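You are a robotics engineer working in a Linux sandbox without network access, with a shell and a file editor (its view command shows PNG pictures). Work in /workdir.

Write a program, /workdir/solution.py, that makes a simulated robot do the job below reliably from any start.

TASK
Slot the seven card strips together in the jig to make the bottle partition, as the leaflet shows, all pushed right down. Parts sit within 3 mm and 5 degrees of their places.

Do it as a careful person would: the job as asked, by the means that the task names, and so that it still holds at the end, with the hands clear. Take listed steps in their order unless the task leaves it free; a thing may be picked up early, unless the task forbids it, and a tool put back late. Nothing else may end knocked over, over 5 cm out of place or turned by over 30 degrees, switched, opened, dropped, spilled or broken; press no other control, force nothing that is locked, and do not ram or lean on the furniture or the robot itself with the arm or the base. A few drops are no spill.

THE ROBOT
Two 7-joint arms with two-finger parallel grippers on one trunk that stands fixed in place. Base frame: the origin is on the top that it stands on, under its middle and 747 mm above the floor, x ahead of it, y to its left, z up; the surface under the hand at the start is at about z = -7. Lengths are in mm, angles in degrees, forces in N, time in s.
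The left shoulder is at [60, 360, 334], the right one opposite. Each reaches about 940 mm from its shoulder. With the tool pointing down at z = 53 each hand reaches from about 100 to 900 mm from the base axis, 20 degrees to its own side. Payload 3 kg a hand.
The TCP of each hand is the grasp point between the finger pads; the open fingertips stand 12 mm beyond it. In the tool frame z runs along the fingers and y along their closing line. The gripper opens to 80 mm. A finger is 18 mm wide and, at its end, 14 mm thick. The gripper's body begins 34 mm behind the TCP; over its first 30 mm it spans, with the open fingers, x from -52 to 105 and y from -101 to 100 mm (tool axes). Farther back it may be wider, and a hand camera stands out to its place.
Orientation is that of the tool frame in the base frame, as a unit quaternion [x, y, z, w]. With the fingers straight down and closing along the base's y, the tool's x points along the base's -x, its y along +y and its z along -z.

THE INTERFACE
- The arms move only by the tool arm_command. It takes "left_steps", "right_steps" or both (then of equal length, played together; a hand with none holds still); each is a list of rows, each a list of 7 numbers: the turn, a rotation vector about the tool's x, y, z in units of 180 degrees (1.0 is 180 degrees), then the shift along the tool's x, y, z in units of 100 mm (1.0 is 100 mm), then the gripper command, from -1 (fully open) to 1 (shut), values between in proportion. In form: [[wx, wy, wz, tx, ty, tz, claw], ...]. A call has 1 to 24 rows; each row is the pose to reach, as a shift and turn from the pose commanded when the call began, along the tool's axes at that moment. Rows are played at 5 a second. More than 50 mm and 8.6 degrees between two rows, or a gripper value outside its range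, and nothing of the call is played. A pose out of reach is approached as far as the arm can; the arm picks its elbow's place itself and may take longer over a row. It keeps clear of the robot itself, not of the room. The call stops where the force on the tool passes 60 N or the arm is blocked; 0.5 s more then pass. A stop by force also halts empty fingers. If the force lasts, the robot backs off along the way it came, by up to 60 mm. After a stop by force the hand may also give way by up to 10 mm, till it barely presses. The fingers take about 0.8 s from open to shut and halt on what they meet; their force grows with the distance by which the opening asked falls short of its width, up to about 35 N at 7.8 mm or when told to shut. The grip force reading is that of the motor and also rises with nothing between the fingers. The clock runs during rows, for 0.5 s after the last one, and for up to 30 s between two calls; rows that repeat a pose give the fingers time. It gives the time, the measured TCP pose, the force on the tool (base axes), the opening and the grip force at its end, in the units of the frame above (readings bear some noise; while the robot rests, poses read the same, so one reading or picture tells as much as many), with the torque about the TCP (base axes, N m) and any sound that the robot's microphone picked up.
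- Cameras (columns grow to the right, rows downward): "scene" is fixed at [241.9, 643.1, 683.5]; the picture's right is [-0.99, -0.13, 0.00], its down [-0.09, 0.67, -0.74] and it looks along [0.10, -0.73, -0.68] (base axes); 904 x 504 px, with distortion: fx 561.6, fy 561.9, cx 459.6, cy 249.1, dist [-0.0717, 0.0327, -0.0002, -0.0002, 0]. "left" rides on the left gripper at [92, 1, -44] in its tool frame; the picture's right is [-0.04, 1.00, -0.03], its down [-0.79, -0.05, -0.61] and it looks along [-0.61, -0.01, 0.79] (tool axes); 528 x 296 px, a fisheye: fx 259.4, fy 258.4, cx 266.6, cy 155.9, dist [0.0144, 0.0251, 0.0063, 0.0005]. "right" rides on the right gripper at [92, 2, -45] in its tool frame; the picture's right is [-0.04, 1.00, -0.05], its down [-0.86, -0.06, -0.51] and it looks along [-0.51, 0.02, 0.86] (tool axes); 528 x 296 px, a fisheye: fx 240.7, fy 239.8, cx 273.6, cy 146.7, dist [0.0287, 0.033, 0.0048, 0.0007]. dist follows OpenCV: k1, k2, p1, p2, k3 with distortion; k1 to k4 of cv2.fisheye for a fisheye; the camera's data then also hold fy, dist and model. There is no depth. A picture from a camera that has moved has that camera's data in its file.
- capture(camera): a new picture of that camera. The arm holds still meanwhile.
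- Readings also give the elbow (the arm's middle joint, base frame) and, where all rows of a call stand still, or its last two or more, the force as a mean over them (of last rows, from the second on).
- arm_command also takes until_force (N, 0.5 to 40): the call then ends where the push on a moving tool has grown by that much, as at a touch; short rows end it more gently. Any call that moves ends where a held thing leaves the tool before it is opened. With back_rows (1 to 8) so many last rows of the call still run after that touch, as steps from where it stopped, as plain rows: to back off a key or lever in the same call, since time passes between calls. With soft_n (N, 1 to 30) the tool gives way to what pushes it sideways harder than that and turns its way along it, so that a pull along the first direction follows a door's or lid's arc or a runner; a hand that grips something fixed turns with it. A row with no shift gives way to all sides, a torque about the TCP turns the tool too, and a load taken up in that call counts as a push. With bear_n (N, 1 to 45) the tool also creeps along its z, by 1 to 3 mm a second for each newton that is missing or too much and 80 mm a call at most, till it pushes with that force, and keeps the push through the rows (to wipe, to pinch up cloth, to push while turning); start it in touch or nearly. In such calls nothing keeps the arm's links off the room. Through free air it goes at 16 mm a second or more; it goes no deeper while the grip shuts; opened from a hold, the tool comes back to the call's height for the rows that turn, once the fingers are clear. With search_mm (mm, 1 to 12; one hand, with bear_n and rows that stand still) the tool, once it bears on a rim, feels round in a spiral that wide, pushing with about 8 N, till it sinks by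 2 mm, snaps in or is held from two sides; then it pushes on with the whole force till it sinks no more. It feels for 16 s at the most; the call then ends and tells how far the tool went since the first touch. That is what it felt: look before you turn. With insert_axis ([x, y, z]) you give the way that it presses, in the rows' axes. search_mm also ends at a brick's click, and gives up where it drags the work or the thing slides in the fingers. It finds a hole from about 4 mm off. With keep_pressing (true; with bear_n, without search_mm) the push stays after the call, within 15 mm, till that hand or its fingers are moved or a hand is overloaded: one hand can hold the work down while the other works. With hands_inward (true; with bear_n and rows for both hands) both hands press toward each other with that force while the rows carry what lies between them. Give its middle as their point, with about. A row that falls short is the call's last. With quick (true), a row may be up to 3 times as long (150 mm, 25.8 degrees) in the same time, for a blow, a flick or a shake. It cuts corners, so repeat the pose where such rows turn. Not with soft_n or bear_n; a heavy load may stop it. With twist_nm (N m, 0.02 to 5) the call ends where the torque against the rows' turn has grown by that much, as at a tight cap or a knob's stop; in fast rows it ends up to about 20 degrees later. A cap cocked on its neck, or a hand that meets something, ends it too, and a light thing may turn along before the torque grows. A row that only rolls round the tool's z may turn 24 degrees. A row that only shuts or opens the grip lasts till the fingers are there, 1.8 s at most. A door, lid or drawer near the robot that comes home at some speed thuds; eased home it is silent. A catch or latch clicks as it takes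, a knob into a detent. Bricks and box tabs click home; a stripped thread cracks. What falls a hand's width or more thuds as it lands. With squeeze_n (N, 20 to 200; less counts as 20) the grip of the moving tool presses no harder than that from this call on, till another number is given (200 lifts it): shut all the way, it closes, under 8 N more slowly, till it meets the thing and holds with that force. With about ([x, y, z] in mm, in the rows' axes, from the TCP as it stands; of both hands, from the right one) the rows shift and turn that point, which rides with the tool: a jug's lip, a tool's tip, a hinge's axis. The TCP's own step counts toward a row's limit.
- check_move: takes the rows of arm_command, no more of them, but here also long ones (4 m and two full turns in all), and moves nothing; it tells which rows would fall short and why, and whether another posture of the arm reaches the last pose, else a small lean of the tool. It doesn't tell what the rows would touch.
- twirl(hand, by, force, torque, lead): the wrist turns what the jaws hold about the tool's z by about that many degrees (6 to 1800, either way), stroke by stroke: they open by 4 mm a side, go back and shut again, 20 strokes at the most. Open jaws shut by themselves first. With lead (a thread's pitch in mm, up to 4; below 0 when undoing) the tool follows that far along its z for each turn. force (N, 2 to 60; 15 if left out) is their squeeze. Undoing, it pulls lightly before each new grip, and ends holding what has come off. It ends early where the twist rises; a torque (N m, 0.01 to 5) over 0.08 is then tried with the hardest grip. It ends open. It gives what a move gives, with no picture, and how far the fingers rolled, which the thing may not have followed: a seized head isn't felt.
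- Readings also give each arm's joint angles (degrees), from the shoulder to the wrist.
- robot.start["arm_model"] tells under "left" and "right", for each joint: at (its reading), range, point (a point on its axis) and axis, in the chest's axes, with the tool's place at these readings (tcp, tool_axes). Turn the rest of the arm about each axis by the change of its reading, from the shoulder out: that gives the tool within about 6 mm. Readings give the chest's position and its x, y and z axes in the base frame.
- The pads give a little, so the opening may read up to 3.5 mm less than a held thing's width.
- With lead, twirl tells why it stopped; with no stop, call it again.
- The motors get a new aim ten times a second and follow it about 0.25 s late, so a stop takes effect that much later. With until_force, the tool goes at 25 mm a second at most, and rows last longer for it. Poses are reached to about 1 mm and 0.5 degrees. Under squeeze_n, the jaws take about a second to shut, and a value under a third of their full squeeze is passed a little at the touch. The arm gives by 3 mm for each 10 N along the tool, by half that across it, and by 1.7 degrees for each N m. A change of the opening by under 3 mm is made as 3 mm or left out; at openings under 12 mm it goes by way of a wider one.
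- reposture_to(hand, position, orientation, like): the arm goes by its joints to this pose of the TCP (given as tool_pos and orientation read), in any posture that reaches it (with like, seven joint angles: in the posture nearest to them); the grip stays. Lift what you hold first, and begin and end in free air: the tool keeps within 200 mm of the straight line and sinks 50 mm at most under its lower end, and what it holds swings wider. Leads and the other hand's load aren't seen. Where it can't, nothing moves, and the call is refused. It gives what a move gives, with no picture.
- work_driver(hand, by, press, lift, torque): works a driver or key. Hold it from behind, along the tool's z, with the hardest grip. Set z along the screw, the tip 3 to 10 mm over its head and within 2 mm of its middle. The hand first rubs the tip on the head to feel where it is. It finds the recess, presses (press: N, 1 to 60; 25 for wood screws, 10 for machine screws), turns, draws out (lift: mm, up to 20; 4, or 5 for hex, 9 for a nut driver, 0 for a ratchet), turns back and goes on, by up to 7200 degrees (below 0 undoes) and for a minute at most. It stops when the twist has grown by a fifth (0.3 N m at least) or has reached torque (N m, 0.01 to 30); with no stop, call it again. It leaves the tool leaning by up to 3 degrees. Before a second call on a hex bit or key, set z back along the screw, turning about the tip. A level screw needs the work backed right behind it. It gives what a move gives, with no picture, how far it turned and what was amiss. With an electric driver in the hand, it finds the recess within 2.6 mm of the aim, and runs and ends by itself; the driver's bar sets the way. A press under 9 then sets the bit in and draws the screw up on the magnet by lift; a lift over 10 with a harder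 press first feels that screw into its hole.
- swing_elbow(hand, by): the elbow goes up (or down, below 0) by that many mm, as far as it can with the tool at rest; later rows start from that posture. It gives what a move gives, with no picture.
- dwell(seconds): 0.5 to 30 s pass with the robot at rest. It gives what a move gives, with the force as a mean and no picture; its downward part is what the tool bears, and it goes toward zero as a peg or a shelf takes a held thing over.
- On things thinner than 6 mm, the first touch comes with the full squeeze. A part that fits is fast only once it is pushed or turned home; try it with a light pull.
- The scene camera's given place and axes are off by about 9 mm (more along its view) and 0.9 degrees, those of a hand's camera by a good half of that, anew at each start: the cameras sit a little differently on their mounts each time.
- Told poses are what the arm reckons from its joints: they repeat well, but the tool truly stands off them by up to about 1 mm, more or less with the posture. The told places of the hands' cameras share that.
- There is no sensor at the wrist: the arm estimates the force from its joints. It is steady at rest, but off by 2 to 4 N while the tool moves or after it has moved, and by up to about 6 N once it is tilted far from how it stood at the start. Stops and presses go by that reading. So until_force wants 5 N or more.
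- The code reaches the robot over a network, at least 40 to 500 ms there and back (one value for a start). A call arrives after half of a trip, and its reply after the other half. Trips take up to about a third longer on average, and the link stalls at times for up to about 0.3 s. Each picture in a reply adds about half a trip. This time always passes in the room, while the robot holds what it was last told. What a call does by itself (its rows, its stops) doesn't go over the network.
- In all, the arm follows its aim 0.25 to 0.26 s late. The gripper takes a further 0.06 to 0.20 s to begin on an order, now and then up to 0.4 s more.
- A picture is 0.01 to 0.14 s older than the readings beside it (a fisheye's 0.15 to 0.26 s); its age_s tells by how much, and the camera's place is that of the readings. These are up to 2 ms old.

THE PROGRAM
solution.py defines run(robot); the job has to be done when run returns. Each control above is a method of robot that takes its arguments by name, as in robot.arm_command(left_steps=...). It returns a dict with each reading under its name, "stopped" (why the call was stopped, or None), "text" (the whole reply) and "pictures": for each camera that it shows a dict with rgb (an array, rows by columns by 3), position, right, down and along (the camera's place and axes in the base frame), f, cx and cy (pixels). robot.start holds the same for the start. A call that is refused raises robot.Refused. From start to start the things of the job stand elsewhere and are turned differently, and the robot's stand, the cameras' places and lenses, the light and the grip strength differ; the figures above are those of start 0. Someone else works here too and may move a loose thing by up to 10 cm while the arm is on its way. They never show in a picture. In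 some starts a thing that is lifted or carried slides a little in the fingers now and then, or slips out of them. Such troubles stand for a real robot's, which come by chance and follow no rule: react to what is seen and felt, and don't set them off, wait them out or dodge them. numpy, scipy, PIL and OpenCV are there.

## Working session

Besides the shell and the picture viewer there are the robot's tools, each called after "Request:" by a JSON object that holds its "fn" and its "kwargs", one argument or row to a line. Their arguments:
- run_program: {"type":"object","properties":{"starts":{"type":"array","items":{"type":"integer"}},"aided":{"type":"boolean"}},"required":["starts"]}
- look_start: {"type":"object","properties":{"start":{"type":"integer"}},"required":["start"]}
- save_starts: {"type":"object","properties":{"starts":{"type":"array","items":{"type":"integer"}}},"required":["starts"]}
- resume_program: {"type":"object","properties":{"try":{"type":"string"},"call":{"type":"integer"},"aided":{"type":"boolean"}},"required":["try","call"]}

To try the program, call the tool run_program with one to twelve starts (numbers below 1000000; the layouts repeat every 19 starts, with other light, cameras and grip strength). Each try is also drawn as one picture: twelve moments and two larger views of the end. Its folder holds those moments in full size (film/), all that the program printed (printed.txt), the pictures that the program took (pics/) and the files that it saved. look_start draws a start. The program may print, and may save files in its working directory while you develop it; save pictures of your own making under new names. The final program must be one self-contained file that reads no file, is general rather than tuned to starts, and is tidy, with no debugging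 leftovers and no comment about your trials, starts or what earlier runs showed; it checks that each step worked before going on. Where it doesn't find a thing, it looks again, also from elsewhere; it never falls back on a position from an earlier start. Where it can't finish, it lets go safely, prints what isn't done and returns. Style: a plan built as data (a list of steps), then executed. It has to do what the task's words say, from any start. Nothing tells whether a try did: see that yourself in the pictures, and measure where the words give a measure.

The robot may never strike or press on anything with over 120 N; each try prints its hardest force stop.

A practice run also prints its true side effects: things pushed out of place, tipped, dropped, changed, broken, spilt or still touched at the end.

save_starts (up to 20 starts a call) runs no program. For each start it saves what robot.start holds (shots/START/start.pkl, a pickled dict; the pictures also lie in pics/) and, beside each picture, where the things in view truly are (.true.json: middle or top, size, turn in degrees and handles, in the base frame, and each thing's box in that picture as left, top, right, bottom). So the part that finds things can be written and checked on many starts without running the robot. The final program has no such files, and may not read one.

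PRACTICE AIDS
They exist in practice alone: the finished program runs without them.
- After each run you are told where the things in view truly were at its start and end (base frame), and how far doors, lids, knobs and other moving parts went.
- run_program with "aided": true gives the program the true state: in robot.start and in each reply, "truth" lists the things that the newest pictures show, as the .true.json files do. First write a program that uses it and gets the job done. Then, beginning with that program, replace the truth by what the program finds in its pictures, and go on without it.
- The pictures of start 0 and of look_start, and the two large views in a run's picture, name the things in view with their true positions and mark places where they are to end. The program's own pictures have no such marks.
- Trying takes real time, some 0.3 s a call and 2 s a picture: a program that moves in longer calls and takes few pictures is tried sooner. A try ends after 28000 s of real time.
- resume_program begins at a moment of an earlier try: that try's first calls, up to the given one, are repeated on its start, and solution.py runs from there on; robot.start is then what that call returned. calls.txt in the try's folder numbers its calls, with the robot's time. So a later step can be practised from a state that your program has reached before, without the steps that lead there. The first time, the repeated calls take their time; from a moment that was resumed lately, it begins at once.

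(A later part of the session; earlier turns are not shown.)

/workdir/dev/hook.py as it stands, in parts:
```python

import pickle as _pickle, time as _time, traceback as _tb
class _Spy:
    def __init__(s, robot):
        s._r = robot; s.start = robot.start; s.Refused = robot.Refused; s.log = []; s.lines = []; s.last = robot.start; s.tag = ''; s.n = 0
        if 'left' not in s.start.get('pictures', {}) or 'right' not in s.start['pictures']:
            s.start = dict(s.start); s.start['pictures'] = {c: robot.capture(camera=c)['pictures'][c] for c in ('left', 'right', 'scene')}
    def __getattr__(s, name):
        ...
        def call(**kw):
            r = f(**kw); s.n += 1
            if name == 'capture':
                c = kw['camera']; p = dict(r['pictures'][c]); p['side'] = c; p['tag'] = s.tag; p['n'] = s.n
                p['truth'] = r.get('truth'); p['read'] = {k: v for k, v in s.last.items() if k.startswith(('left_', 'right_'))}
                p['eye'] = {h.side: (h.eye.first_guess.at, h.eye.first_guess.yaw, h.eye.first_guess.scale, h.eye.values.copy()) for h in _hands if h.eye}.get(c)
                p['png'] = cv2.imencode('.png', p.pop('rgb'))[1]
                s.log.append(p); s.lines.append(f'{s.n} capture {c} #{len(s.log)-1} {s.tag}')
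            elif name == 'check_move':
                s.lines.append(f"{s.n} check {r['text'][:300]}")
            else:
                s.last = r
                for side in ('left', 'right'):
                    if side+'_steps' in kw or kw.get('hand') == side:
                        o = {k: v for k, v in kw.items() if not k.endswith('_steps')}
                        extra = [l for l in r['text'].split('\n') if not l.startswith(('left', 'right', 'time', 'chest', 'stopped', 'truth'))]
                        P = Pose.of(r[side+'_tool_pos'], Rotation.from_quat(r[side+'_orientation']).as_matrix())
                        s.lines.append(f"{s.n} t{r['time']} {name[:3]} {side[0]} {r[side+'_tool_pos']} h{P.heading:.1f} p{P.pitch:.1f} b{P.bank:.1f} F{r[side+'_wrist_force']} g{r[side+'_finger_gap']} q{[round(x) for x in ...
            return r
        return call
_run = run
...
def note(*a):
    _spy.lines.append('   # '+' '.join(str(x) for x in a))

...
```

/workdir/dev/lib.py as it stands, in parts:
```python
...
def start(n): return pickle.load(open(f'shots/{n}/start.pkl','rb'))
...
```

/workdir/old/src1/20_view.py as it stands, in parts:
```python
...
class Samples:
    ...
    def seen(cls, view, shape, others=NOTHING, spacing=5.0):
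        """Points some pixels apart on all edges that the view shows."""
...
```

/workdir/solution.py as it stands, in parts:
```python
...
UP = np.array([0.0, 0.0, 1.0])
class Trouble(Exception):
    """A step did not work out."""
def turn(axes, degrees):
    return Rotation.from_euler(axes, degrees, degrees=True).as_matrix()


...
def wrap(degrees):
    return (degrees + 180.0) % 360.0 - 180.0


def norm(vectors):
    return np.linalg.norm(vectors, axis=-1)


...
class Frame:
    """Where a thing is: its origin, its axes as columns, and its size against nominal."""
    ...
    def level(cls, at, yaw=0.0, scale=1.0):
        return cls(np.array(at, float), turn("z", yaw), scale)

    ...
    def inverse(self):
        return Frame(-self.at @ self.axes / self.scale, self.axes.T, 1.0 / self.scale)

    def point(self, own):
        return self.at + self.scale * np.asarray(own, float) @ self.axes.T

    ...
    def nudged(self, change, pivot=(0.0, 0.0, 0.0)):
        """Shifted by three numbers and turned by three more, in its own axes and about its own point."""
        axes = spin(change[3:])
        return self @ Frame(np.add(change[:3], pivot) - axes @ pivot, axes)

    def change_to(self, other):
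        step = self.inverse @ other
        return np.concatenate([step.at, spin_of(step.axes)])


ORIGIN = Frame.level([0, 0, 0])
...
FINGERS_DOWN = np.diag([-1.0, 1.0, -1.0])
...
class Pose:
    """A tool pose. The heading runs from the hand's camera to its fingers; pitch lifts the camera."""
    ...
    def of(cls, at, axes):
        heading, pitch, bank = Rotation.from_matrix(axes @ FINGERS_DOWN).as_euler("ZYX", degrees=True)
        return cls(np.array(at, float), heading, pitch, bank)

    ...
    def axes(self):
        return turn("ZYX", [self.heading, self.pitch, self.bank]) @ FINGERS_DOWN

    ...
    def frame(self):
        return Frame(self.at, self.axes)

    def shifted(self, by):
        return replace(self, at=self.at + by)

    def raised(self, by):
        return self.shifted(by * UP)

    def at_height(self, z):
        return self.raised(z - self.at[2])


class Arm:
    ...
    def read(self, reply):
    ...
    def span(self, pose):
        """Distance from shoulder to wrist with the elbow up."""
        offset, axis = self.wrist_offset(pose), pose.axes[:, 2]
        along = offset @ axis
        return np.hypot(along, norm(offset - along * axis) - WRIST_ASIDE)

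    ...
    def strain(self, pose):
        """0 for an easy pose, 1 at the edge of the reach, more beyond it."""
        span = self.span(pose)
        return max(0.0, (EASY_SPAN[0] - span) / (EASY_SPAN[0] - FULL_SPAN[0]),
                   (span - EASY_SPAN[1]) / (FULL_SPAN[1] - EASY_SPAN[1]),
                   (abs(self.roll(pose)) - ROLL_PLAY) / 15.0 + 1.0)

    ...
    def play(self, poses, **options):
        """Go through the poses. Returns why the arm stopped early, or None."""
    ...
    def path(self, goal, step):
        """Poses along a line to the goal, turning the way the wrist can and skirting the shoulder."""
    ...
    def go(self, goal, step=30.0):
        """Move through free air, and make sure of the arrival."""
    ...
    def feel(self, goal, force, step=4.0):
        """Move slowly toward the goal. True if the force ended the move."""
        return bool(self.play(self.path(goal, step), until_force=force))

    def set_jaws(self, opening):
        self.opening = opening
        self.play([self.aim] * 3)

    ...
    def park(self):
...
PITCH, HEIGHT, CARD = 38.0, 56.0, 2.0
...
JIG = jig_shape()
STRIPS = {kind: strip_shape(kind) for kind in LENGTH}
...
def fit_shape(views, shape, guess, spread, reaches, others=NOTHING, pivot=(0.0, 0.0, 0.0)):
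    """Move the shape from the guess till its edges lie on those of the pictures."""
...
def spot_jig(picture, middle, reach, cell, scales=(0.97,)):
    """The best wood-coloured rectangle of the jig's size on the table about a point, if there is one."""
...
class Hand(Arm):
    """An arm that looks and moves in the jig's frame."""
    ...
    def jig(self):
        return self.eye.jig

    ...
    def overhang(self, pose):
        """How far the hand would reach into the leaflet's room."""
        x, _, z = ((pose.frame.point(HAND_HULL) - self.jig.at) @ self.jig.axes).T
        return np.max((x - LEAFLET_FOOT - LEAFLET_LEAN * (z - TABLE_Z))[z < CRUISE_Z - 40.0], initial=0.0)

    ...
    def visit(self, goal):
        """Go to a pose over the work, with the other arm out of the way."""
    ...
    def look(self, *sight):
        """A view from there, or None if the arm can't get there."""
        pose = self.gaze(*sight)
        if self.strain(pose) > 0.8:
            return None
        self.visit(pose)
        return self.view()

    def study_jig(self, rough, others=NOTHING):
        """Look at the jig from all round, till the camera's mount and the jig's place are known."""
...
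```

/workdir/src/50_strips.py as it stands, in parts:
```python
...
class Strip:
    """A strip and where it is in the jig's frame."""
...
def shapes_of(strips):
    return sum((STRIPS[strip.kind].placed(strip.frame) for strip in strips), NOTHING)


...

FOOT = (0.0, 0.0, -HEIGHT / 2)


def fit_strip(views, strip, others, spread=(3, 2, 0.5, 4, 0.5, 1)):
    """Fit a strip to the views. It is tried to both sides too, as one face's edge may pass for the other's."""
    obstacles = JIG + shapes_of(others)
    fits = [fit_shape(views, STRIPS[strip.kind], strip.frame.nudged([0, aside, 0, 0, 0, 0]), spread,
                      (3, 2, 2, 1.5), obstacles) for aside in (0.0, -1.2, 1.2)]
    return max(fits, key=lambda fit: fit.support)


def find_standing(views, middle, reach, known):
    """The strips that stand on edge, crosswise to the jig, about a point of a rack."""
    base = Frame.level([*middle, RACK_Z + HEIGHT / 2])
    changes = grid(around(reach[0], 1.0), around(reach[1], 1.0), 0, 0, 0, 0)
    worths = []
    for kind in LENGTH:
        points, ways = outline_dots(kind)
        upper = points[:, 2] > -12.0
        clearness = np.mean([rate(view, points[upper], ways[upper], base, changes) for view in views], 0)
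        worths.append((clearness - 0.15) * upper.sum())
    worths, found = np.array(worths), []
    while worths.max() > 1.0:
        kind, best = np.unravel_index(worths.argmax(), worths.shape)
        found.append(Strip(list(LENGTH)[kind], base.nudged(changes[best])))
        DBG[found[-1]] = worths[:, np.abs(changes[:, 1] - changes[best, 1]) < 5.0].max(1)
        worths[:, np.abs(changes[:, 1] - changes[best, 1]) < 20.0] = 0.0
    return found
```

```bash
cd /workdir && python3 - <<'E'
s=open('src/50_strips.py').read()
s=s.replace("FOOT = (0.0, 0.0, -HEIGHT / 2)\n\n\n","")
s=s.replace("while worths.max() > 1.0:","while worths.max() > 4.5:")
s=s.replace("        DBG[found[-1]] = worths[:, np.abs(changes[:, 1] - changes[best, 1]) < 5.0].max(1)\n","")
s=s.replace("    return found\n","""    fits = [fit_strip(views, strip, [*known, *(other for other in found if other is not strip)]) for strip in found]
    return [Strip(strip.kind, fit.frame) for strip, fit in zip(found, fits) if fit.support > 0.45]
""")
open('src/50_strips.py','w').write(s)
s=open('dev/hook.py').read()
a=s.index("                        s.lines.append(f\"{s.n} t{"); b=s.index("            return r\n")
s=s[:a]+'''                        h = [h for h in _hands if h.side == side and h.eye]
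                        J = Frame.level(h[0].jig.at, h[0].jig.yaw) if h else ORIGIN
                        f1 = lambda v: '['+' '.join('%.1f' % x for x in v)+']'
                        tr = ''
                        T = [t for t in r.get('truth') or [] if 'strip' in t['name']]
                        if T:
                            t = min(T, key=lambda t: norm(t['centre']-P.at+15*UP))
                            if norm(t['centre']-P.at) < 70 and r[side+'_finger_gap'] < 4:
                                tr = ' in%s t%d' % (f1(turn('z', P.heading).T @ (t['centre']-P.at)), t['tilt']); T.remove(t)
                            for t in T:
                                key = (*t['centre'], t['tilt'])
                                if not any(np.abs(np.subtract(key, k)).max() < 1.5 for k in s.seen):
                                    s.seen.append(key); tr += ' NEW%s%s y%d t%d' % (t['name'][0], f1(J.inverse.point(t['centre'])), (t['yaw']-J.yaw+45) % 180-45, t['tilt'])
                        s.lines.append(f"{s.n} t{r['time']:.0f} {name[:3]} {side[0]} {f1(J.inverse.point(P.at))} h{wrap(P.heading-J.yaw):.1f} p{P.pitch:.1f} b{P.bank:.1f} F{f1(r[side+'_wrist_force'] @ J.axes)} g{r[side+'_finger_gap']}{tr} {' '.join(f'{k[:5]}={v}' for k, v in o.items())} {('STOP '+r['stopped'].split('):')[-1][:40]) if r['stopped'] else ''} {extra or ''}" + (f" q{[round(x) for x in r[side+'_joint angles']]}" if SHOWQ else ''))
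'''+s[b:]
s=s.replace("s.tag = ''; s.n = 0","s.tag = ''; s.n = 0; s.seen = []")
s=s.replace("import pickle as","SHOWQ = False\nnp.set_printoptions(suppress=True, precision=2, linewidth=200)\nimport pickle as")
open('dev/hook.py','w').write(s)
E
cat > dev/job1.py <<'E'


GRIP_DEPTH = 11.0
JAWS = 14.0


@dataclass(frozen=True, eq=False)
class Grip:
    hand: Hand
    along: float
    pitch: float
    flip: float
    place_flip: float

    @property
    def tool(self):
        """The tool in the strip's frame."""
        return Frame(np.array([self.along, 0, HEIGHT / 2 - GRIP_DEPTH]), turn("y", self.pitch) @ FINGERS_DOWN, 1 / self.hand.jig.scale)

    def pose(self, frame):
        tool = self.hand.jig @ frame @ self.tool
        return Pose.of(tool.at, tool.axes)


def flipped(frame, by):
    return frame.nudged([0, 0, 0, 0, 0, by])


class Job:
    def __init__(self, robot):
        self.robot = robot
        self.hands = H = [Hand(robot, 'left'), Hand(robot, 'right')]; H[0].partner, H[1].partner = H[1], H[0]
        self.loose, self.seated = [], []

    def survey(self):
        rough = spot_jig(self.robot.start['pictures']['scene'], np.array([350, 0, 5.]), 700, 6)
        for h in self.hands: h.park()
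        for h in self.hands:
            self.robot.tag = 'jig'; h.study_jig(rough)
            note('eye', h.side, h.jig.at.round(2), round(h.jig.yaw, 2), round(h.jig.scale, 4), len(h.eye.sightings))
            self.robot.tag = 'rack'
            views = [h.look([0, 205*h.sign, 50], 0, 8, 190, aside) for aside in (-125*h.sign, 125*h.sign)]
            self.loose += find_standing([v for v in views if v], (0, 210*h.sign), (60, 80), [])
        note('found', [(s.kind, s.frame.at) for s in self.loose])

    def choose(self, kind, place):
        best = None
        for strip in self.loose:
            if strip.kind != kind: continue
            for option in itertools.product(self.hands, (0, PITCH, -PITCH) if kind == 'long' else (PITCH/2, -PITCH/2), (0, 10, 20, -8), (0, 180), (0, 180)):
                g = Grip(*option)
                P = g.pose(flipped(strip.frame, g.flip)), g.pose(flipped(place, g.place_flip))
                st = max(g.hand.strain(p.raised(z)) for p in P for z in (0, 90))
                cost = 10*st+100*(st > 1)+abs(g.pitch)/10+abs(g.along)/40+4*(g.along < 0)+(g.flip > 0)+(kind == 'short' and g.place_flip > 0)+sum(g.hand.overhang(p) for p in P)+sum(abs(g.hand.span(p)-470) for p in P)/300
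                if best is None or cost < best[0]: best = cost, strip, g
        note('plan', kind, best[1].frame.at, best[2].hand.side, best[2].along, best[2].pitch, best[2].flip, best[2].place_flip, round(best[0], 1))
        return best[1:]

    def in_hand(self, g, kind, tag):
        h = g.hand; self.robot.tag = f'{tag} {kind} {g.along} {g.pitch}'
        view = h.view(); guess = h.tool @ g.tool.inverse
        fit = fit_shape([view], STRIPS[kind], guess, (0.7, .5, 2, .3, 2, .3), (6, 4, 3, 2, 1.5), pivot=g.tool.at)
        note('inhand', tag, guess.change_to(fit.frame), round(fit.support, 2))
        return view, Strip(kind, guess)

    def place(self, kind, place):
        strip, g = self.choose(kind, place); h = g.hand
        self.loose.remove(strip); h.opening = JAWS; self.robot.tag = 'strip'
        views = [h.look(strip.frame.at+25*UP, 0, 12, 165, aside) for aside in (95*h.sign, -95*h.sign)]
        fit = fit_strip([v for v in views if v], strip, self.loose+self.seated)
        note('refit', strip.frame.change_to(fit.frame), round(fit.support, 2))
        f0 = flipped(fit.frame, g.flip); up = lambda f, z: f.nudged([0, 0, z, 0, 0, 0])
        h.visit(g.pose(up(f0, 70))); h.go(g.pose(up(f0, 30)))
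        h.feel(g.pose(f0), 10); h.set_jaws(0)
        note('grip miss', f0.change_to(h.tool @ g.tool.inverse))
        g = replace(g, along=f0.inverse.point(h.tool.at)[0])
        self.in_hand(g, kind, 'gripped')
        h.go(g.pose(up(f0, 20)), 5); h.go(g.pose(up(f0, 90)), 15)
        f1 = flipped(place, g.place_flip)
        h.visit(g.pose(up(f1, 86)))
        z0 = 40 if kind == 'long' else 70
        h.go(g.pose(up(f1, z0)), 10)
        view, held = self.in_hand(g, kind, 'over')
        fit = fit_shape([view], JIG, ORIGIN, (.5, .5, .5, .05, .05, .15), (3, 2, 1.5), shapes_of(self.seated+self.loose+[held]))
        note('local jig', ORIGIN.change_to(fit.frame), round(fit.support, 2))
        f1 = fit.frame @ f1
        home = g.pose(f1); note('home', h.jig.axes.T @ (home.at-h.jig.at))
        off = np.zeros(3)
        for z in (z0-6, z0-11):
            off[:2] += .8*(home.at-h.pose.at)[:2]
            h.play([home.shifted(off).raised(z)]*2)
        line = h.aim
        for attempt in range(6):
            h.play(h.path(line.at_height(home.at[2]-3), 4), until_force=8)
            height = h.pose.at[2]-home.at[2]; note('height', round(height, 1))
            if height < (1.5 if kind == 'long' else 9): break
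            z = h.aim.at[2]
            h.play([line.at_height(z).shifted(turn('z', 45*k)[:, 0]*(1+.3*attempt)) for k in range(17)]+[line.at_height(z)]*2)
        else:
            print('JAM', kind, place.at, height); raise Trouble('jam')
        if kind == 'short':
            h.play(h.path(line.at_height(home.at[2]-7), 2), until_force=15)
        print(kind[0], h.side[0], attempt, 'h%.1f' % (h.pose.at[2]-home.at[2]), end='; ')
        h.play([h.aim.at_height(h.pose.at[2])]*2)
        h.set_jaws(JAWS); h.go(home.raised(60), 15)
        self.seated.append(Strip(kind, place)); self.robot.tag = 'placed'; h.view()


def run(robot):
    job = Job(robot); job.survey()
    for x in (PITCH, 0, -PITCH): job.place('long', Frame.level([x, 0, HEIGHT/2], 90))
    for y in (.5, -.5, 1.5, -1.5): job.place('short', Frame.level([0, y*PITCH, HEIGHT/2]))
    robot.tag = 'final'; h = min(job.hands, key=lambda h: h.aim.at[2])
    for hd in (45, -45): h.look(30*UP, hd, 25, 200)
    for h in job.hands: h.park()
E
cat src/*.py dev/job1.py dev/hook.py > solution.py; python3 -c "import solution"
```

```text
(no output)
```

Request:
{"fn": "run_program", "kwargs": {
  "starts": [1,5,18],
  "aided": true
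}}

```text
start 1: the program ran to its end; ended at 230 s after 168 calls; force stops 0; side effects: part long is still touched; picture: runs/014_start1/film.png
truly, at the start (base frame, mm): long strip middle [299.0, 264.0, 27.0], turned 3.0 degrees; long strip middle [305.0, 233.0, 27.0], turned 4.0 degrees; long strip middle [303.0, 201.0, 27.0], turned 3.0 degrees; short strip middle [321.0, -125.0, 27.0], turned 3.0 degrees; short strip middle [323.0, -156.0, 27.0], turned 3.0 degrees; short strip middle [324.0, -188.0, 27.0], turned 3.0 degrees; short strip middle [326.0, -219.0, 27.0], turned 3.0 degrees; leaflet middle [577.0, 38.0, 128.0], turned -80.0 degrees; spine cloth roll middle [573.0, 334.0, 7.0], turned -130.0 degrees; cut board pile middle [551.0, -345.0, 13.0], turned -29.0 degrees; green swatch middle [373.0, 366.0, 13.0], turned -73.0 degrees; spine cloth roll middle [388.0, -280.0, 7.0], turned -91.0 degrees; blue swatch middle [351.0, 452.0, 13.0], turned -78.0 degrees; purple swatch middle [212.0, 369.0, 13.0], turned -87.0 degrees; orange swatch middle [364.0, 526.0, 13.0], turned -82.0 degrees; leaflet middle [558.0, 627.0, 128.0], turned -87.0 degrees
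truly, at the end (base frame, mm): long strip middle [277.0, 33.0, 48.0], turned 93.0 degrees; long strip middle [312.0, 33.0, 31.0], turned 93.0 degrees; long strip middle [347.0, 34.0, 31.0], turned 93.0 degrees; short strip middle [321.0, -125.0, 27.0], turned 3.0 degrees; short strip middle [323.0, -156.0, 27.0], turned 3.0 degrees; short strip middle [324.0, -188.0, 27.0], turned 3.0 degrees; short strip middle [326.0, -219.0, 27.0], turned 3.0 degrees; leaflet middle [577.0, 38.0, 128.0], turned -80.0 degrees; leaflet middle [558.0, 627.0, 128.0], turned -87.0 degrees; spine cloth roll middle [388.0, -280.0, 7.0], turned -91.0 degrees; orange swatch middle [364.0, 526.0, 13.0], turned -82.0 degrees; purple swatch middle [212.0, 369.0, 13.0], turned -87.0 degrees; green swatch middle [373.0, 366.0, 13.0], turned -73.0 degrees; blue swatch middle [351.0, 452.0, 13.0], turned -78.0 degrees; red swatch middle [214.0, 521.0, 13.0], turned -87.0 degrees; title cover middle [176.0, 693.0, 13.0], turned -87.0 degrees
l r 0 h-0.0; l r 1 h0.2; JAM long [-38.   0.  28.] 17.267198686831897
Traceback (most recent call last):
  File "solution.py", line 893, in run
    _run(spy)
    ~~~~^^^^^
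  File "solution.py", line 839, in run
    for x in (PITCH, 0, -PITCH): job.place('long', Frame.level([x, 0, HEIGHT/2], 90))
                                 ~~~~~~~~~^^^^^^^^^^^^^^^^^^^^^^^^^^^^^^^^^^^^^^^^^^^
  File "solution.py", line 828, in place
    print('JAM', kind, place.at, height); raise Trouble('jam')
                                          ^^^^^^^^^^^^^^^^^^^^
<run_path>.Trouble: jam

real 209 cpu 6

start 5: the program ran to its end; ended at 211 s after 138 calls; force stops 0; side effects: part long is still touched; picture: runs/014_start5/film.png
truly, at the start (base frame, mm): long strip middle [303.0, -166.0, 28.0], turned 13.0 degrees; long strip middle [305.0, -201.0, 28.0], turned 13.0 degrees; long strip middle [318.0, -232.0, 28.0], turned 13.0 degrees; short strip middle [392.0, -544.0, 28.0], turned 13.0 degrees; short strip middle [399.0, -577.0, 28.0], turned 13.0 degrees; short strip middle [407.0, -610.0, 28.0], turned 13.0 degrees; short strip middle [415.0, -642.0, 28.0], turned 13.0 degrees; leaflet middle [595.0, -411.0, 131.0], turned -79.0 degrees; spine cloth roll middle [506.0, -112.0, 5.0], turned -117.0 degrees; spine cloth roll middle [488.0, -736.0, 5.0], turned -126.0 degrees; green swatch middle [351.0, -52.0, 11.0], turned -66.0 degrees; leaflet middle [494.0, 235.0, 131.0], turned -77.0 degrees; blue swatch middle [331.0, 29.0, 11.0], turned -77.0 degrees; orange swatch middle [335.0, 108.0, 11.0], turned -77.0 degrees; cut board pile middle [713.0, -741.0, 11.0], turned 5.0 degrees
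truly, at the end (base frame, mm): long strip middle [393.0, -385.0, 32.0], turned -77.0 degrees; long strip middle [358.0, -403.0, 44.0], turned -77.0 degrees; long strip middle [318.0, -232.0, 28.0], turned 13.0 degrees; short strip middle [392.0, -544.0, 28.0], turned 13.0 degrees; short strip middle [399.0, -577.0, 28.0], turned 13.0 degrees; short strip middle [407.0, -610.0, 28.0], turned 13.0 degrees; short strip middle [415.0, -642.0, 28.0], turned 13.0 degrees; leaflet middle [595.0, -411.0, 131.0], turned -79.0 degrees; spine cloth roll middle [506.0, -112.0, 5.0], turned -117.0 degrees; green swatch middle [351.0, -52.0, 11.0], turned -66.0 degrees; purple swatch middle [199.0, -80.0, 11.0], turned -77.0 degrees
l r 0 h0.6; JAM long [ 0.  0. 28.] 35.343957427233576
Traceback (most recent call last):
  File "solution.py", line 893, in run
    _run(spy)
    ~~~~^^^^^
  File "solution.py", line 839, in run
    for x in (PITCH, 0, -PITCH): job.place('long', Frame.level([x, 0, HEIGHT/2], 90))
                                 ~~~~~~~~~^^^^^^^^^^^^^^^^^^^^^^^^^^^^^^^^^^^^^^^^^^^
  File "solution.py", line 828, in place
    print('JAM', kind, place.at, height); raise Trouble('jam')
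                                          ^^^^^^^^^^^^^^^^^^^^
<run_path>.Trouble: jam

real 170 cpu 6

start 18: the program ran to its end; ended at 229 s after 141 calls; force stops 0; side effects: part long is still touched; picture: runs/014_start18/film.png
truly, at the start (base frame, mm): long strip middle [210.0, -219.0, 24.0], turned -13.0 degrees; long strip middle [237.0, -129.0, 24.0], turned 167.0 degrees; long strip middle [230.0, -160.0, 24.0], turned -13.0 degrees; short strip middle [317.0, 220.0, 24.0], turned 167.0 degrees; short strip middle [310.0, 189.0, 24.0], turned -13.0 degrees; short strip middle [223.0, -191.0, 24.0], turned -13.0 degrees; short strip middle [324.0, 251.0, 24.0], turned -13.0 degrees; spine cloth roll middle [585.0, 287.0, 3.0], turned -122.0 degrees; green swatch middle [429.0, 339.0, 9.0], turned -103.0 degrees; blue swatch middle [423.0, 416.0, 9.0], turned -104.0 degrees; leaflet middle [502.0, -9.0, 118.0], turned -95.0 degrees; leaflet middle [673.0, 528.0, 118.0], turned -103.0 degrees; orange swatch middle [467.0, 499.0, 9.0], turned -120.0 degrees; cut board pile middle [454.0, -371.0, 47.0], turned 29.0 degrees; spine cloth roll middle [318.0, -323.0, 3.0], turned -150.0 degrees; purple swatch middle [269.0, 375.0, 9.0], turned -103.0 degrees
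truly, at the end (base frame, mm): long strip middle [210.0, -219.0, 24.0], turned -13.0 degrees; long strip middle [273.0, 23.0, 47.0], turned 77.0 degrees; long strip middle [307.0, 16.0, 28.0], turned -103.0 degrees; short strip middle [317.0, 220.0, 24.0], turned 167.0 degrees; short strip middle [310.0, 189.0, 24.0], turned -13.0 degrees; short strip middle [223.0, -191.0, 24.0], turned -13.0 degrees; short strip middle [324.0, 251.0, 24.0], turned -13.0 degrees; leaflet middle [502.0, -9.0, 118.0], turned -95.0 degrees; spine cloth roll middle [318.0, -323.0, 3.0], turned -150.0 degrees; green swatch middle [429.0, 339.0, 9.0], turned -103.0 degrees; purple swatch middle [269.0, 375.0, 9.0], turned -103.0 degrees; cut board pile middle [454.0, -371.0, 47.0], turned 29.0 degrees; blue swatch middle [423.0, 416.0, 9.0], turned -104.0 degrees; cream swatch middle [255.0, 468.0, 9.0], turned -127.0 degrees
l l 1 h0.9; JAM long [ 0.  0. 28.] 18.93386968561844
Traceback (most recent call last):
  File "solution.py", line 893, in run
    _run(spy)
    ~~~~^^^^^
  File "solution.py", line 839, in run
    for x in (PITCH, 0, -PITCH): job.place('long', Frame.level([x, 0, HEIGHT/2], 90))
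                                 ~~~~~~~~~^^^^^^^^^^^^^^^^^^^^^^^^^^^^^^^^^^^^^^^^^^^
  File "solution.py", line 828, in place
    print('JAM', kind, place.at, height); raise Trouble('jam')
                                          ^^^^^^^^^^^^^^^^^^^^
<run_path>.Trouble: jam

real 186 cpu 6
```

```bash
cd /workdir && sed -n '/# found/,$p' runs/014_start1/trace.txt | grep -v capture | cut -c1-150 | awk '/grip miss/{p=1} /# plan|refit/{print} p{print} /g1[345]/{p=0}' | tail -62
```

```text
   # home [35.01  0.48 41.85]
101 t125 arm r [34.6 0.6 75.8] h90.1 p-0.1 b0.2 F[-1.5 -2.0 -0.1] g1.8 in[-0.5 0.4 -15.6] t0   
102 t126 arm r [35.0 0.5 70.7] h90.0 p-0.1 b-0.2 F[-1.6 -2.4 -0.6] g1.8 in[-0.5 -0.2 -15.5] t0   
103 t128 arm r [35.5 0.5 41.8] h90.0 p-0.1 b-0.2 F[-1.2 -0.8 2.8] g1.8 in[-0.5 0.3 -15.6] t0 until=8 STOP  the force on the tool changed by as muc 
   # height -0.0
104 t129 arm r [35.5 0.3 41.9] h90.0 p-0.1 b-0.2 F[-1.2 -0.8 2.7] g1.8 in[-0.3 0.3 -15.7] t0   
105 t131 arm r [35.1 0.2 41.8] h90.0 p-0.1 b-0.2 F[-0.6 -1.1 2.2] g13.8 NEWl[35.1 -1.0 26.2] y89 t0   
   # plan long [  4.12 215.19  24.92] right 0 0 0 0 0.6
   # refit [-0.15 -0.13 -0.44  0.9  -0.18  0.11] 0.77
   # grip miss [-0.4  -0.2   0.06  0.19  0.2  -0.16]
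119 t148 arm r [3.3 200.0 38.7] h0.4 p-0.1 b-0.2 F[-1.0 -1.3 1.2] g1.8 in[0.7 0.1 -16.5] t0   
   # inhand gripped [-0.04  0.48  0.59 -0.08 -0.08 -0.27] 0.77
121 t149 arm r [3.0 200.5 57.0] h0.4 p-0.1 b-0.2 F[-1.9 -0.6 0.1] g1.8 in[-0.0 -0.4 -15.8] t0   
122 t151 arm r [2.4 201.0 122.4] h0.9 p-0.2 b-0.7 F[-1.4 -1.0 -0.8] g1.8 in[0.6 0.1 -16.2] t1   
123 t154 arm r [0.3 0.1 122.1] h89.6 p0.2 b0.2 F[-0.9 -0.6 -0.9] g1.8 in[-0.2 0.2 -15.9] t0   
124 t156 arm r [-0.1 0.2 79.2] h90.0 p0.2 b-0.2 F[-1.1 -1.8 2.2] g1.8 in[-0.2 -0.2 -16.0] t0   
125 t157 arm r [-0.1 0.2 79.3] h90.0 p0.2 b-0.2 F[-1.0 -1.8 2.1] g1.8 in[-0.2 -0.2 -16.1] t0   
   # inhand over [-0.52  0.25  0.48 -0.01  0.11 -0.19] 0.71
   # local jig [ 0.03  0.02  0.13  0.02 -0.03 -0.04] 0.95
   # home [ 0.   -0.31 42.  ]
127 t158 arm r [-0.1 -0.8 76.6] h90.0 p0.2 b-0.2 F[-0.5 -1.3 1.5] g1.8 in[-0.2 -0.2 -16.4] t0   
128 t159 arm r [0.0 0.1 70.6] h90.0 p-0.2 b-0.1 F[-0.1 -1.0 2.2] g1.8 in[-0.2 -0.1 -16.4] t0   
129 t161 arm r [0.4 0.0 56.8] h90.0 p-0.2 b-0.1 F[-0.6 -1.3 1.6] g1.8 in[-0.1 0.3 -15.6] t0 until=8 STOP  the force on the tool changed by as muc 
   # height 14.8
130 t165 arm r [0.5 -0.5 56.6] h90.1 p0.2 b-0.2 F[-1.0 -0.5 -0.8] g1.8 in[-0.6 0.4 -15.4] t0   
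131 t167 arm r [0.2 0.1 42.2] h90.1 p0.2 b-0.2 F[-1.1 -2.0 0.0] g1.8 in[-0.2 0.1 -16.0] t0 until=8 STOP  the force on the tool changed by as muc 
   # height 0.2
132 t168 arm r [0.3 0.0 42.1] h90.1 p0.2 b-0.2 F[-1.0 -2.0 -0.1] g1.8 in[-0.1 0.2 -15.9] t0   
133 t169 arm r [0.3 0.0 42.1] h90.1 p0.2 b-0.2 F[-1.0 -2.0 -0.1] g13.8 NEWl[0.1 -0.1 26.2] y89 t0   
   # plan long [  0.   248.64  24.21] right 0 0 0 0 0.7
   # refit [-0.36  0.5   0.19  0.68 -0.07 -0.08] 0.72
   # grip miss [ 0.13  0.03  0.24 -0.08 -0.15 -0.1 ]
147 t186 arm r [-0.3 231.9 38.7] h-0.1 p-0.2 b-0.2 F[-2.3 -1.0 -0.8] g1.8 in[1.0 -0.7 -15.5] t0   
   # inhand gripped [ 0.89  0.18  0.29 -0.01  0.28 -0.14] 0.78
149 t188 arm r [-0.2 231.6 57.4] h-0.3 p-0.2 b-0.1 F[-1.2 -0.8 -2.1] g1.8 in[0.9 -0.3 -16.2] t0   
150 t190 arm r [-0.6 232.0 122.8] h-0.1 p-0.2 b-0.1 F[-1.4 -0.9 0.0] g1.8 in[0.3 0.3 -15.6] t0   
151 t193 arm r [-34.5 0.4 121.9] h90.0 p-0.1 b0.1 F[-0.5 -0.9 -0.2] g1.8 in[0.4 0.4 -15.7] t0   
152 t195 arm r [-35.7 -0.0 78.6] h89.9 p-0.1 b0.1 F[-1.3 -0.4 -0.5] g1.8 in[-0.1 0.2 -16.4] t0   
153 t195 arm r [-35.6 -0.0 78.7] h89.9 p-0.1 b0.1 F[-1.4 -0.5 -0.5] g1.8 in[-0.1 0.3 -15.5] t0   
   # inhand over [ 0.38  0.23  0.04  0.02  0.44 -0.16] 0.67
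   # local jig [-0.09  0.07 -0.02  0.    0.01  0.01] 0.91
   # home [-35.44   0.14  41.86]
155 t196 arm r [-35.7 -0.1 75.9] h89.9 p-0.1 b0.1 F[-2.0 0.2 -0.3] g1.8 in[0.0 0.3 -15.7] t0   
156 t197 arm r [-34.0 0.8 70.7] h89.9 p-0.1 b0.1 F[-2.4 -0.2 0.5] g1.8 in[-0.0 -0.1 -16.5] t0   
157 t199 arm r [-34.5 0.5 62.6] h90.0 p-0.1 b0.1 F[-0.0 -0.1 0.3] g1.8 in[0.3 0.4 -16.4] t0 until=8 STOP  the force on the tool changed by as muc 
   # height 20.8
158 t203 arm r [-34.5 0.8 62.6] h90.2 p-0.2 b-0.0 F[-1.1 -1.8 0.2] g1.8 in[0.0 0.4 -16.4] t0   
159 t204 arm r [-34.6 0.8 62.2] h90.2 p-0.2 b-0.0 F[-1.7 0.4 -0.1] g1.8 in[1.0 0.2 -16.0] t1 until=8 STOP  the force on the tool changed by as muc 
   # height 20.4
160 t209 arm r [-34.8 0.5 62.1] h89.8 p-0.2 b-0.0 F[-0.5 -1.2 -1.4] g1.8 in[0.3 0.1 -15.9] t1   
161 t210 arm r [-34.8 0.3 60.9] h89.8 p-0.2 b-0.0 F[-0.6 -1.7 -1.8] g1.8 in[0.5 0.1 -15.7] t2 until=8 STOP  the force on the tool changed by as muc 
   # height 19.1
162 t214 arm r [-35.2 0.9 61.7] h90.1 p0.2 b0.0 F[-1.7 -0.3 -0.2] g1.8 in[1.0 -0.4 -15.5] t2   
163 t215 arm r [-34.9 0.4 61.3] h90.2 p0.2 b0.0 F[-1.5 -0.2 0.2] g1.8 in[0.4 -0.0 -16.1] t2 until=8 STOP  the force on the tool changed by as muc 
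   # height 19.5
164 t219 arm r [-35.0 0.7 61.2] h89.6 p0.2 b0.0 F[-1.7 -0.9 -0.9] g1.8 in[0.2 -0.1 -16.0] t2   
165 t220 arm r [-34.5 0.7 60.7] h89.8 p-0.1 b-0.1 F[-2.8 -1.4 -0.2] g1.8 in[1.1 0.3 -15.5] t3 until=8 STOP  the force on the tool changed by as muc 
   # height 18.9
166 t225 arm r [-34.9 0.3 60.2] h90.1 p-0.0 b0.2 F[-1.3 -2.0 -0.3] g1.8 in[1.5 -0.1 -16.0] t3   
167 t226 arm r [-34.8 0.6 59.1] h90.1 p-0.0 b0.2 F[-1.6 -2.4 1.5] g1.8 in[1.2 0.0 -15.9] t4 until=8 STOP  the force on the tool changed by as muc 
   # height 17.3
168 t230 arm r [-34.8 0.4 59.1] h90.0 p-0.1 b-0.1 F[-1.0 -0.4 -1.5] g1.8 in[1.4 0.0 -15.9] t4   
```

```bash
cd /workdir && for s in 5 18; do tac runs/014_start$s/trace.txt | sed '/# plan/q' | tac | grep -v capture | cut -c1-150 | awk '/grip miss/{p=1} /# plan|refit/{print} p{print}' | grep -v height; done
```

```text
   # plan long [ -5.59 201.12  23.9 ] right 38.0 10 0 180 3.6
   # refit [-0.27 -0.07  0.3  -0.48  0.18  0.22] 0.79
   # grip miss [ 0.57  0.06  0.64  0.08  0.36 -0.07]
117 t165 arm r [32.5 199.5 41.3] h-0.1 p10.3 b0.0 F[-1.2 0.2 2.7] g1.9 in[-37.8 -0.5 -17.3] t0   
   # inhand gripped [-0.72  0.03  0.18 -0.11  1.18 -0.22] 0.82
119 t167 arm r [32.1 199.5 60.3] h-0.1 p10.3 b0.0 F[-1.4 1.3 2.3] g0.7 in[-34.3 -0.2 -35.3] t0   
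120 t169 arm r [32.3 200.5 130.3] h0.0 p9.6 b-0.0 F[0.1 0.9 0.7] g0.7 in[-33.2 -0.4 -38.3] t2   
121 t172 arm r [-0.7 -38.1 129.2] h-90.2 p10.0 b-0.2 F[0.6 1.1 1.0] g0.7 in[-33.6 -0.5 -37.2] t2   
122 t174 arm r [-0.3 -38.2 85.2] h-90.1 p9.9 b0.3 F[-3.3 1.8 7.7] g0.7 in[-33.5 0.2 -38.2] t3   
123 t175 arm r [-0.3 -38.2 85.2] h-90.1 p9.9 b0.3 F[-2.8 1.3 7.3] g0.7 in[-33.5 0.2 -38.2] t3   
   # inhand over [-0.4   0.73 -0.02  0.52  0.1  -0.22] 0.32
   # local jig [ 0.07 -0.12 -0.28 -0.   -0.01 -0.06] 0.96
   # home [  0.03 -38.49  44.37]
125 t176 arm r [0.8 -36.9 83.5] h-90.1 p9.8 b0.3 F[-1.7 9.2 18.4] g0.7 in[-32.2 -1.0 -39.5] t5   
126 t178 arm r [0.7 -35.7 81.0] h-90.0 p9.8 b0.3 F[-0.6 20.5 31.6] g1.1 in[-31.0 -0.8 -40.0] t7   
127 t179 arm r [0.3 -36.6 79.5] h-90.1 p9.8 b0.4 F[-0.9 -0.6 2.7] g1.1 in[-30.7 0.3 -39.5] t8 until=8 STOP  the force on the tool changed by as muc 
128 t183 arm r [0.9 -40.0 80.1] h-90.1 p9.8 b-0.2 F[-1.8 1.9 1.1] g1.1 in[-30.9 -0.0 -40.1] t8   
129 t184 arm r [0.7 -39.9 80.1] h-90.1 p9.8 b-0.2 F[-2.0 0.4 2.2] g1.1 in[-31.1 -0.8 -40.1] t8 until=8 STOP  the force on the tool changed by as muc 
130 t189 arm r [0.1 -39.8 80.0] h-90.1 p9.9 b-0.1 F[-1.4 -0.2 1.6] g1.1 in[-31.0 -0.2 -40.0] t8   
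131 t190 arm r [0.6 -39.8 79.8] h-90.1 p9.8 b-0.2 F[-0.2 1.4 1.2] g1.1 in[-31.0 -0.7 -39.8] t8 until=8 STOP  the force on the tool changed by as muc 
132 t194 arm r [-0.0 -40.6 80.2] h-89.6 p10.1 b0.2 F[-0.2 0.4 1.5] g1.1 in[-31.7 0.2 -40.2] t8   
133 t196 arm r [0.6 -40.5 79.9] h-89.6 p10.1 b0.2 F[-1.0 -0.4 1.9] g1.1 in[-31.5 0.6 -39.9] t8 until=8 STOP  the force on the tool changed by as muc 
134 t200 arm r [-0.8 -40.2 80.1] h-90.3 p9.8 b-0.0 F[0.8 -0.7 2.0] g1.1 in[-31.4 0.6 -40.1] t8   
135 t201 arm r [-0.3 -40.3 79.8] h-90.3 p9.9 b-0.1 F[-1.5 0.2 2.4] g1.1 in[-31.5 0.1 -39.8] t8 until=8 STOP  the force on the tool changed by as muc 
136 t206 arm r [0.0 -39.9 79.9] h-90.2 p9.8 b-0.2 F[-1.2 -0.1 0.9] g1.1 in[-31.0 -0.2 -39.9] t8   
137 t207 arm r [0.5 -40.0 79.7] h-90.3 p9.9 b-0.1 F[0.5 -0.0 1.1] g1.1 in[-31.2 -0.7 -39.7] t8 until=8 STOP  the force on the tool changed by as muc 
138 t211 arm r [-0.5 -41.1 79.9] h-89.9 p10.2 b-0.0 F[-0.0 -0.9 2.0] g1.1 in[-31.3 0.3 -39.9] t8   
   # plan long [   0.28 -167.58   24.63] left 0 0 0 180 0.6
   # refit [-0.16 -0.24 -0.18 -0.18 -0.12  0.32] 0.63
   # grip miss [ 0.54 -0.16 -0.05  0.29  0.23 -0.09]
120 t181 arm l [0.7 -157.4 38.9] h0.1 p0.1 b0.1 F[1.5 0.7 1.1] g1.9 in[-0.6 0.1 -15.6] t0   
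   # inhand gripped [-0.1   0.45  1.56 -0.11 -0.32  0.06] 0.73
122 t183 arm l [-0.2 -157.3 57.9] h0.1 p-0.4 b-0.4 F[1.7 1.1 -0.8] g1.9 in[0.2 -0.1 -15.6] t1   
123 t185 arm l [0.1 -156.7 123.2] h0.2 p-0.2 b-0.3 F[1.2 1.3 0.3] g1.9 in[-0.3 0.3 -15.9] t0   
124 t188 arm l [-0.0 -0.2 123.1] h-89.8 p-0.0 b-0.2 F[1.8 -1.1 -0.7] g1.9 in[0.2 0.2 -15.8] t0   
125 t190 arm l [-0.4 -0.7 79.8] h-89.8 p0.1 b-0.1 F[0.8 1.2 0.0] g1.9 in[-0.1 -0.3 -15.5] t0   
126 t191 arm l [-0.5 -0.6 79.9] h-89.8 p0.1 b-0.1 F[0.7 1.2 0.0] g1.9 in[-0.0 -0.3 -15.6] t0   
   # inhand over [ 0.6  -0.19  0.65 -0.12 -0.34 -0.1 ] 0.73
   # local jig [ 0.25  0.07  0.21 -0.01 -0.    0.01] 0.84
   # home [ 0.24 -0.5  42.36]
128 t193 arm l [0.5 0.3 76.2] h-89.8 p0.1 b-0.1 F[0.8 1.2 -0.5] g1.9 in[-0.5 0.5 -15.9] t0   
129 t194 arm l [0.4 -0.5 71.4] h-89.8 p0.1 b-0.1 F[0.6 1.7 0.5] g1.9 in[-0.4 0.7 -16.1] t0   
130 t196 arm l [0.7 -0.7 62.2] h-90.0 p0.1 b-0.1 F[0.7 1.3 2.0] g1.9 in[-0.5 0.5 -15.9] t0 until=8 STOP  the force on the tool changed by as muc 
131 t200 arm l [0.7 -0.9 62.6] h-90.0 p0.1 b-0.1 F[0.4 -0.0 0.2] g1.9 in[0.3 0.7 -15.3] t0   
132 t202 arm l [1.0 -0.7 62.3] h-89.8 p0.1 b-0.1 F[1.3 0.4 0.8] g1.9 in[0.4 0.4 -16.0] t0 until=8 STOP  the force on the tool changed by as muc 
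133 t206 arm l [0.7 -1.0 62.7] h-90.0 p0.1 b-0.1 F[1.2 0.2 0.9] g1.9 in[0.2 0.7 -15.4] t0   
134 t207 arm l [1.0 -0.8 62.5] h-89.8 p0.1 b-0.1 F[1.5 1.5 -0.3] g1.9 in[0.3 0.4 -16.2] t0 until=8 STOP  the force on the tool changed by as muc 
135 t212 arm l [0.8 -0.9 62.4] h-90.1 p-0.4 b0.3 F[0.6 0.2 -0.7] g1.9 in[0.3 0.6 -16.1] t1   
136 t213 arm l [0.4 -0.5 61.8] h-90.1 p-0.4 b0.3 F[1.8 0.9 -0.1] g1.9 in[-0.2 -0.2 -15.5] t1 until=8 STOP  the force on the tool changed by as muc 
137 t218 arm l [0.9 -0.5 61.9] h-90.1 p-0.0 b-0.2 F[-0.4 2.4 -0.8] g1.9 in[-0.4 0.3 -15.6] t1   
138 t219 arm l [1.2 -0.4 61.4] h-90.1 p0.1 b-0.2 F[-0.4 3.6 1.3] g1.9 in[-0.2 -0.0 -16.1] t1 until=8 STOP  the force on the tool changed by as muc 
139 t223 arm l [0.6 -0.6 61.6] h-89.8 p-0.2 b0.1 F[1.7 2.2 0.8] g1.9 in[-0.4 0.6 -15.3] t1   
140 t224 arm l [0.4 -0.5 61.3] h-90.0 p-0.2 b0.0 F[0.6 1.8 -0.7] g1.9 in[-0.4 0.7 -16.0] t1 until=8 STOP  the force on the tool changed by as muc 
141 t229 arm l [0.7 -0.9 62.1] h-89.8 p0.2 b-0.0 F[0.0 4.3 1.0] g1.9 in[0.3 0.7 -15.8] t0   
```

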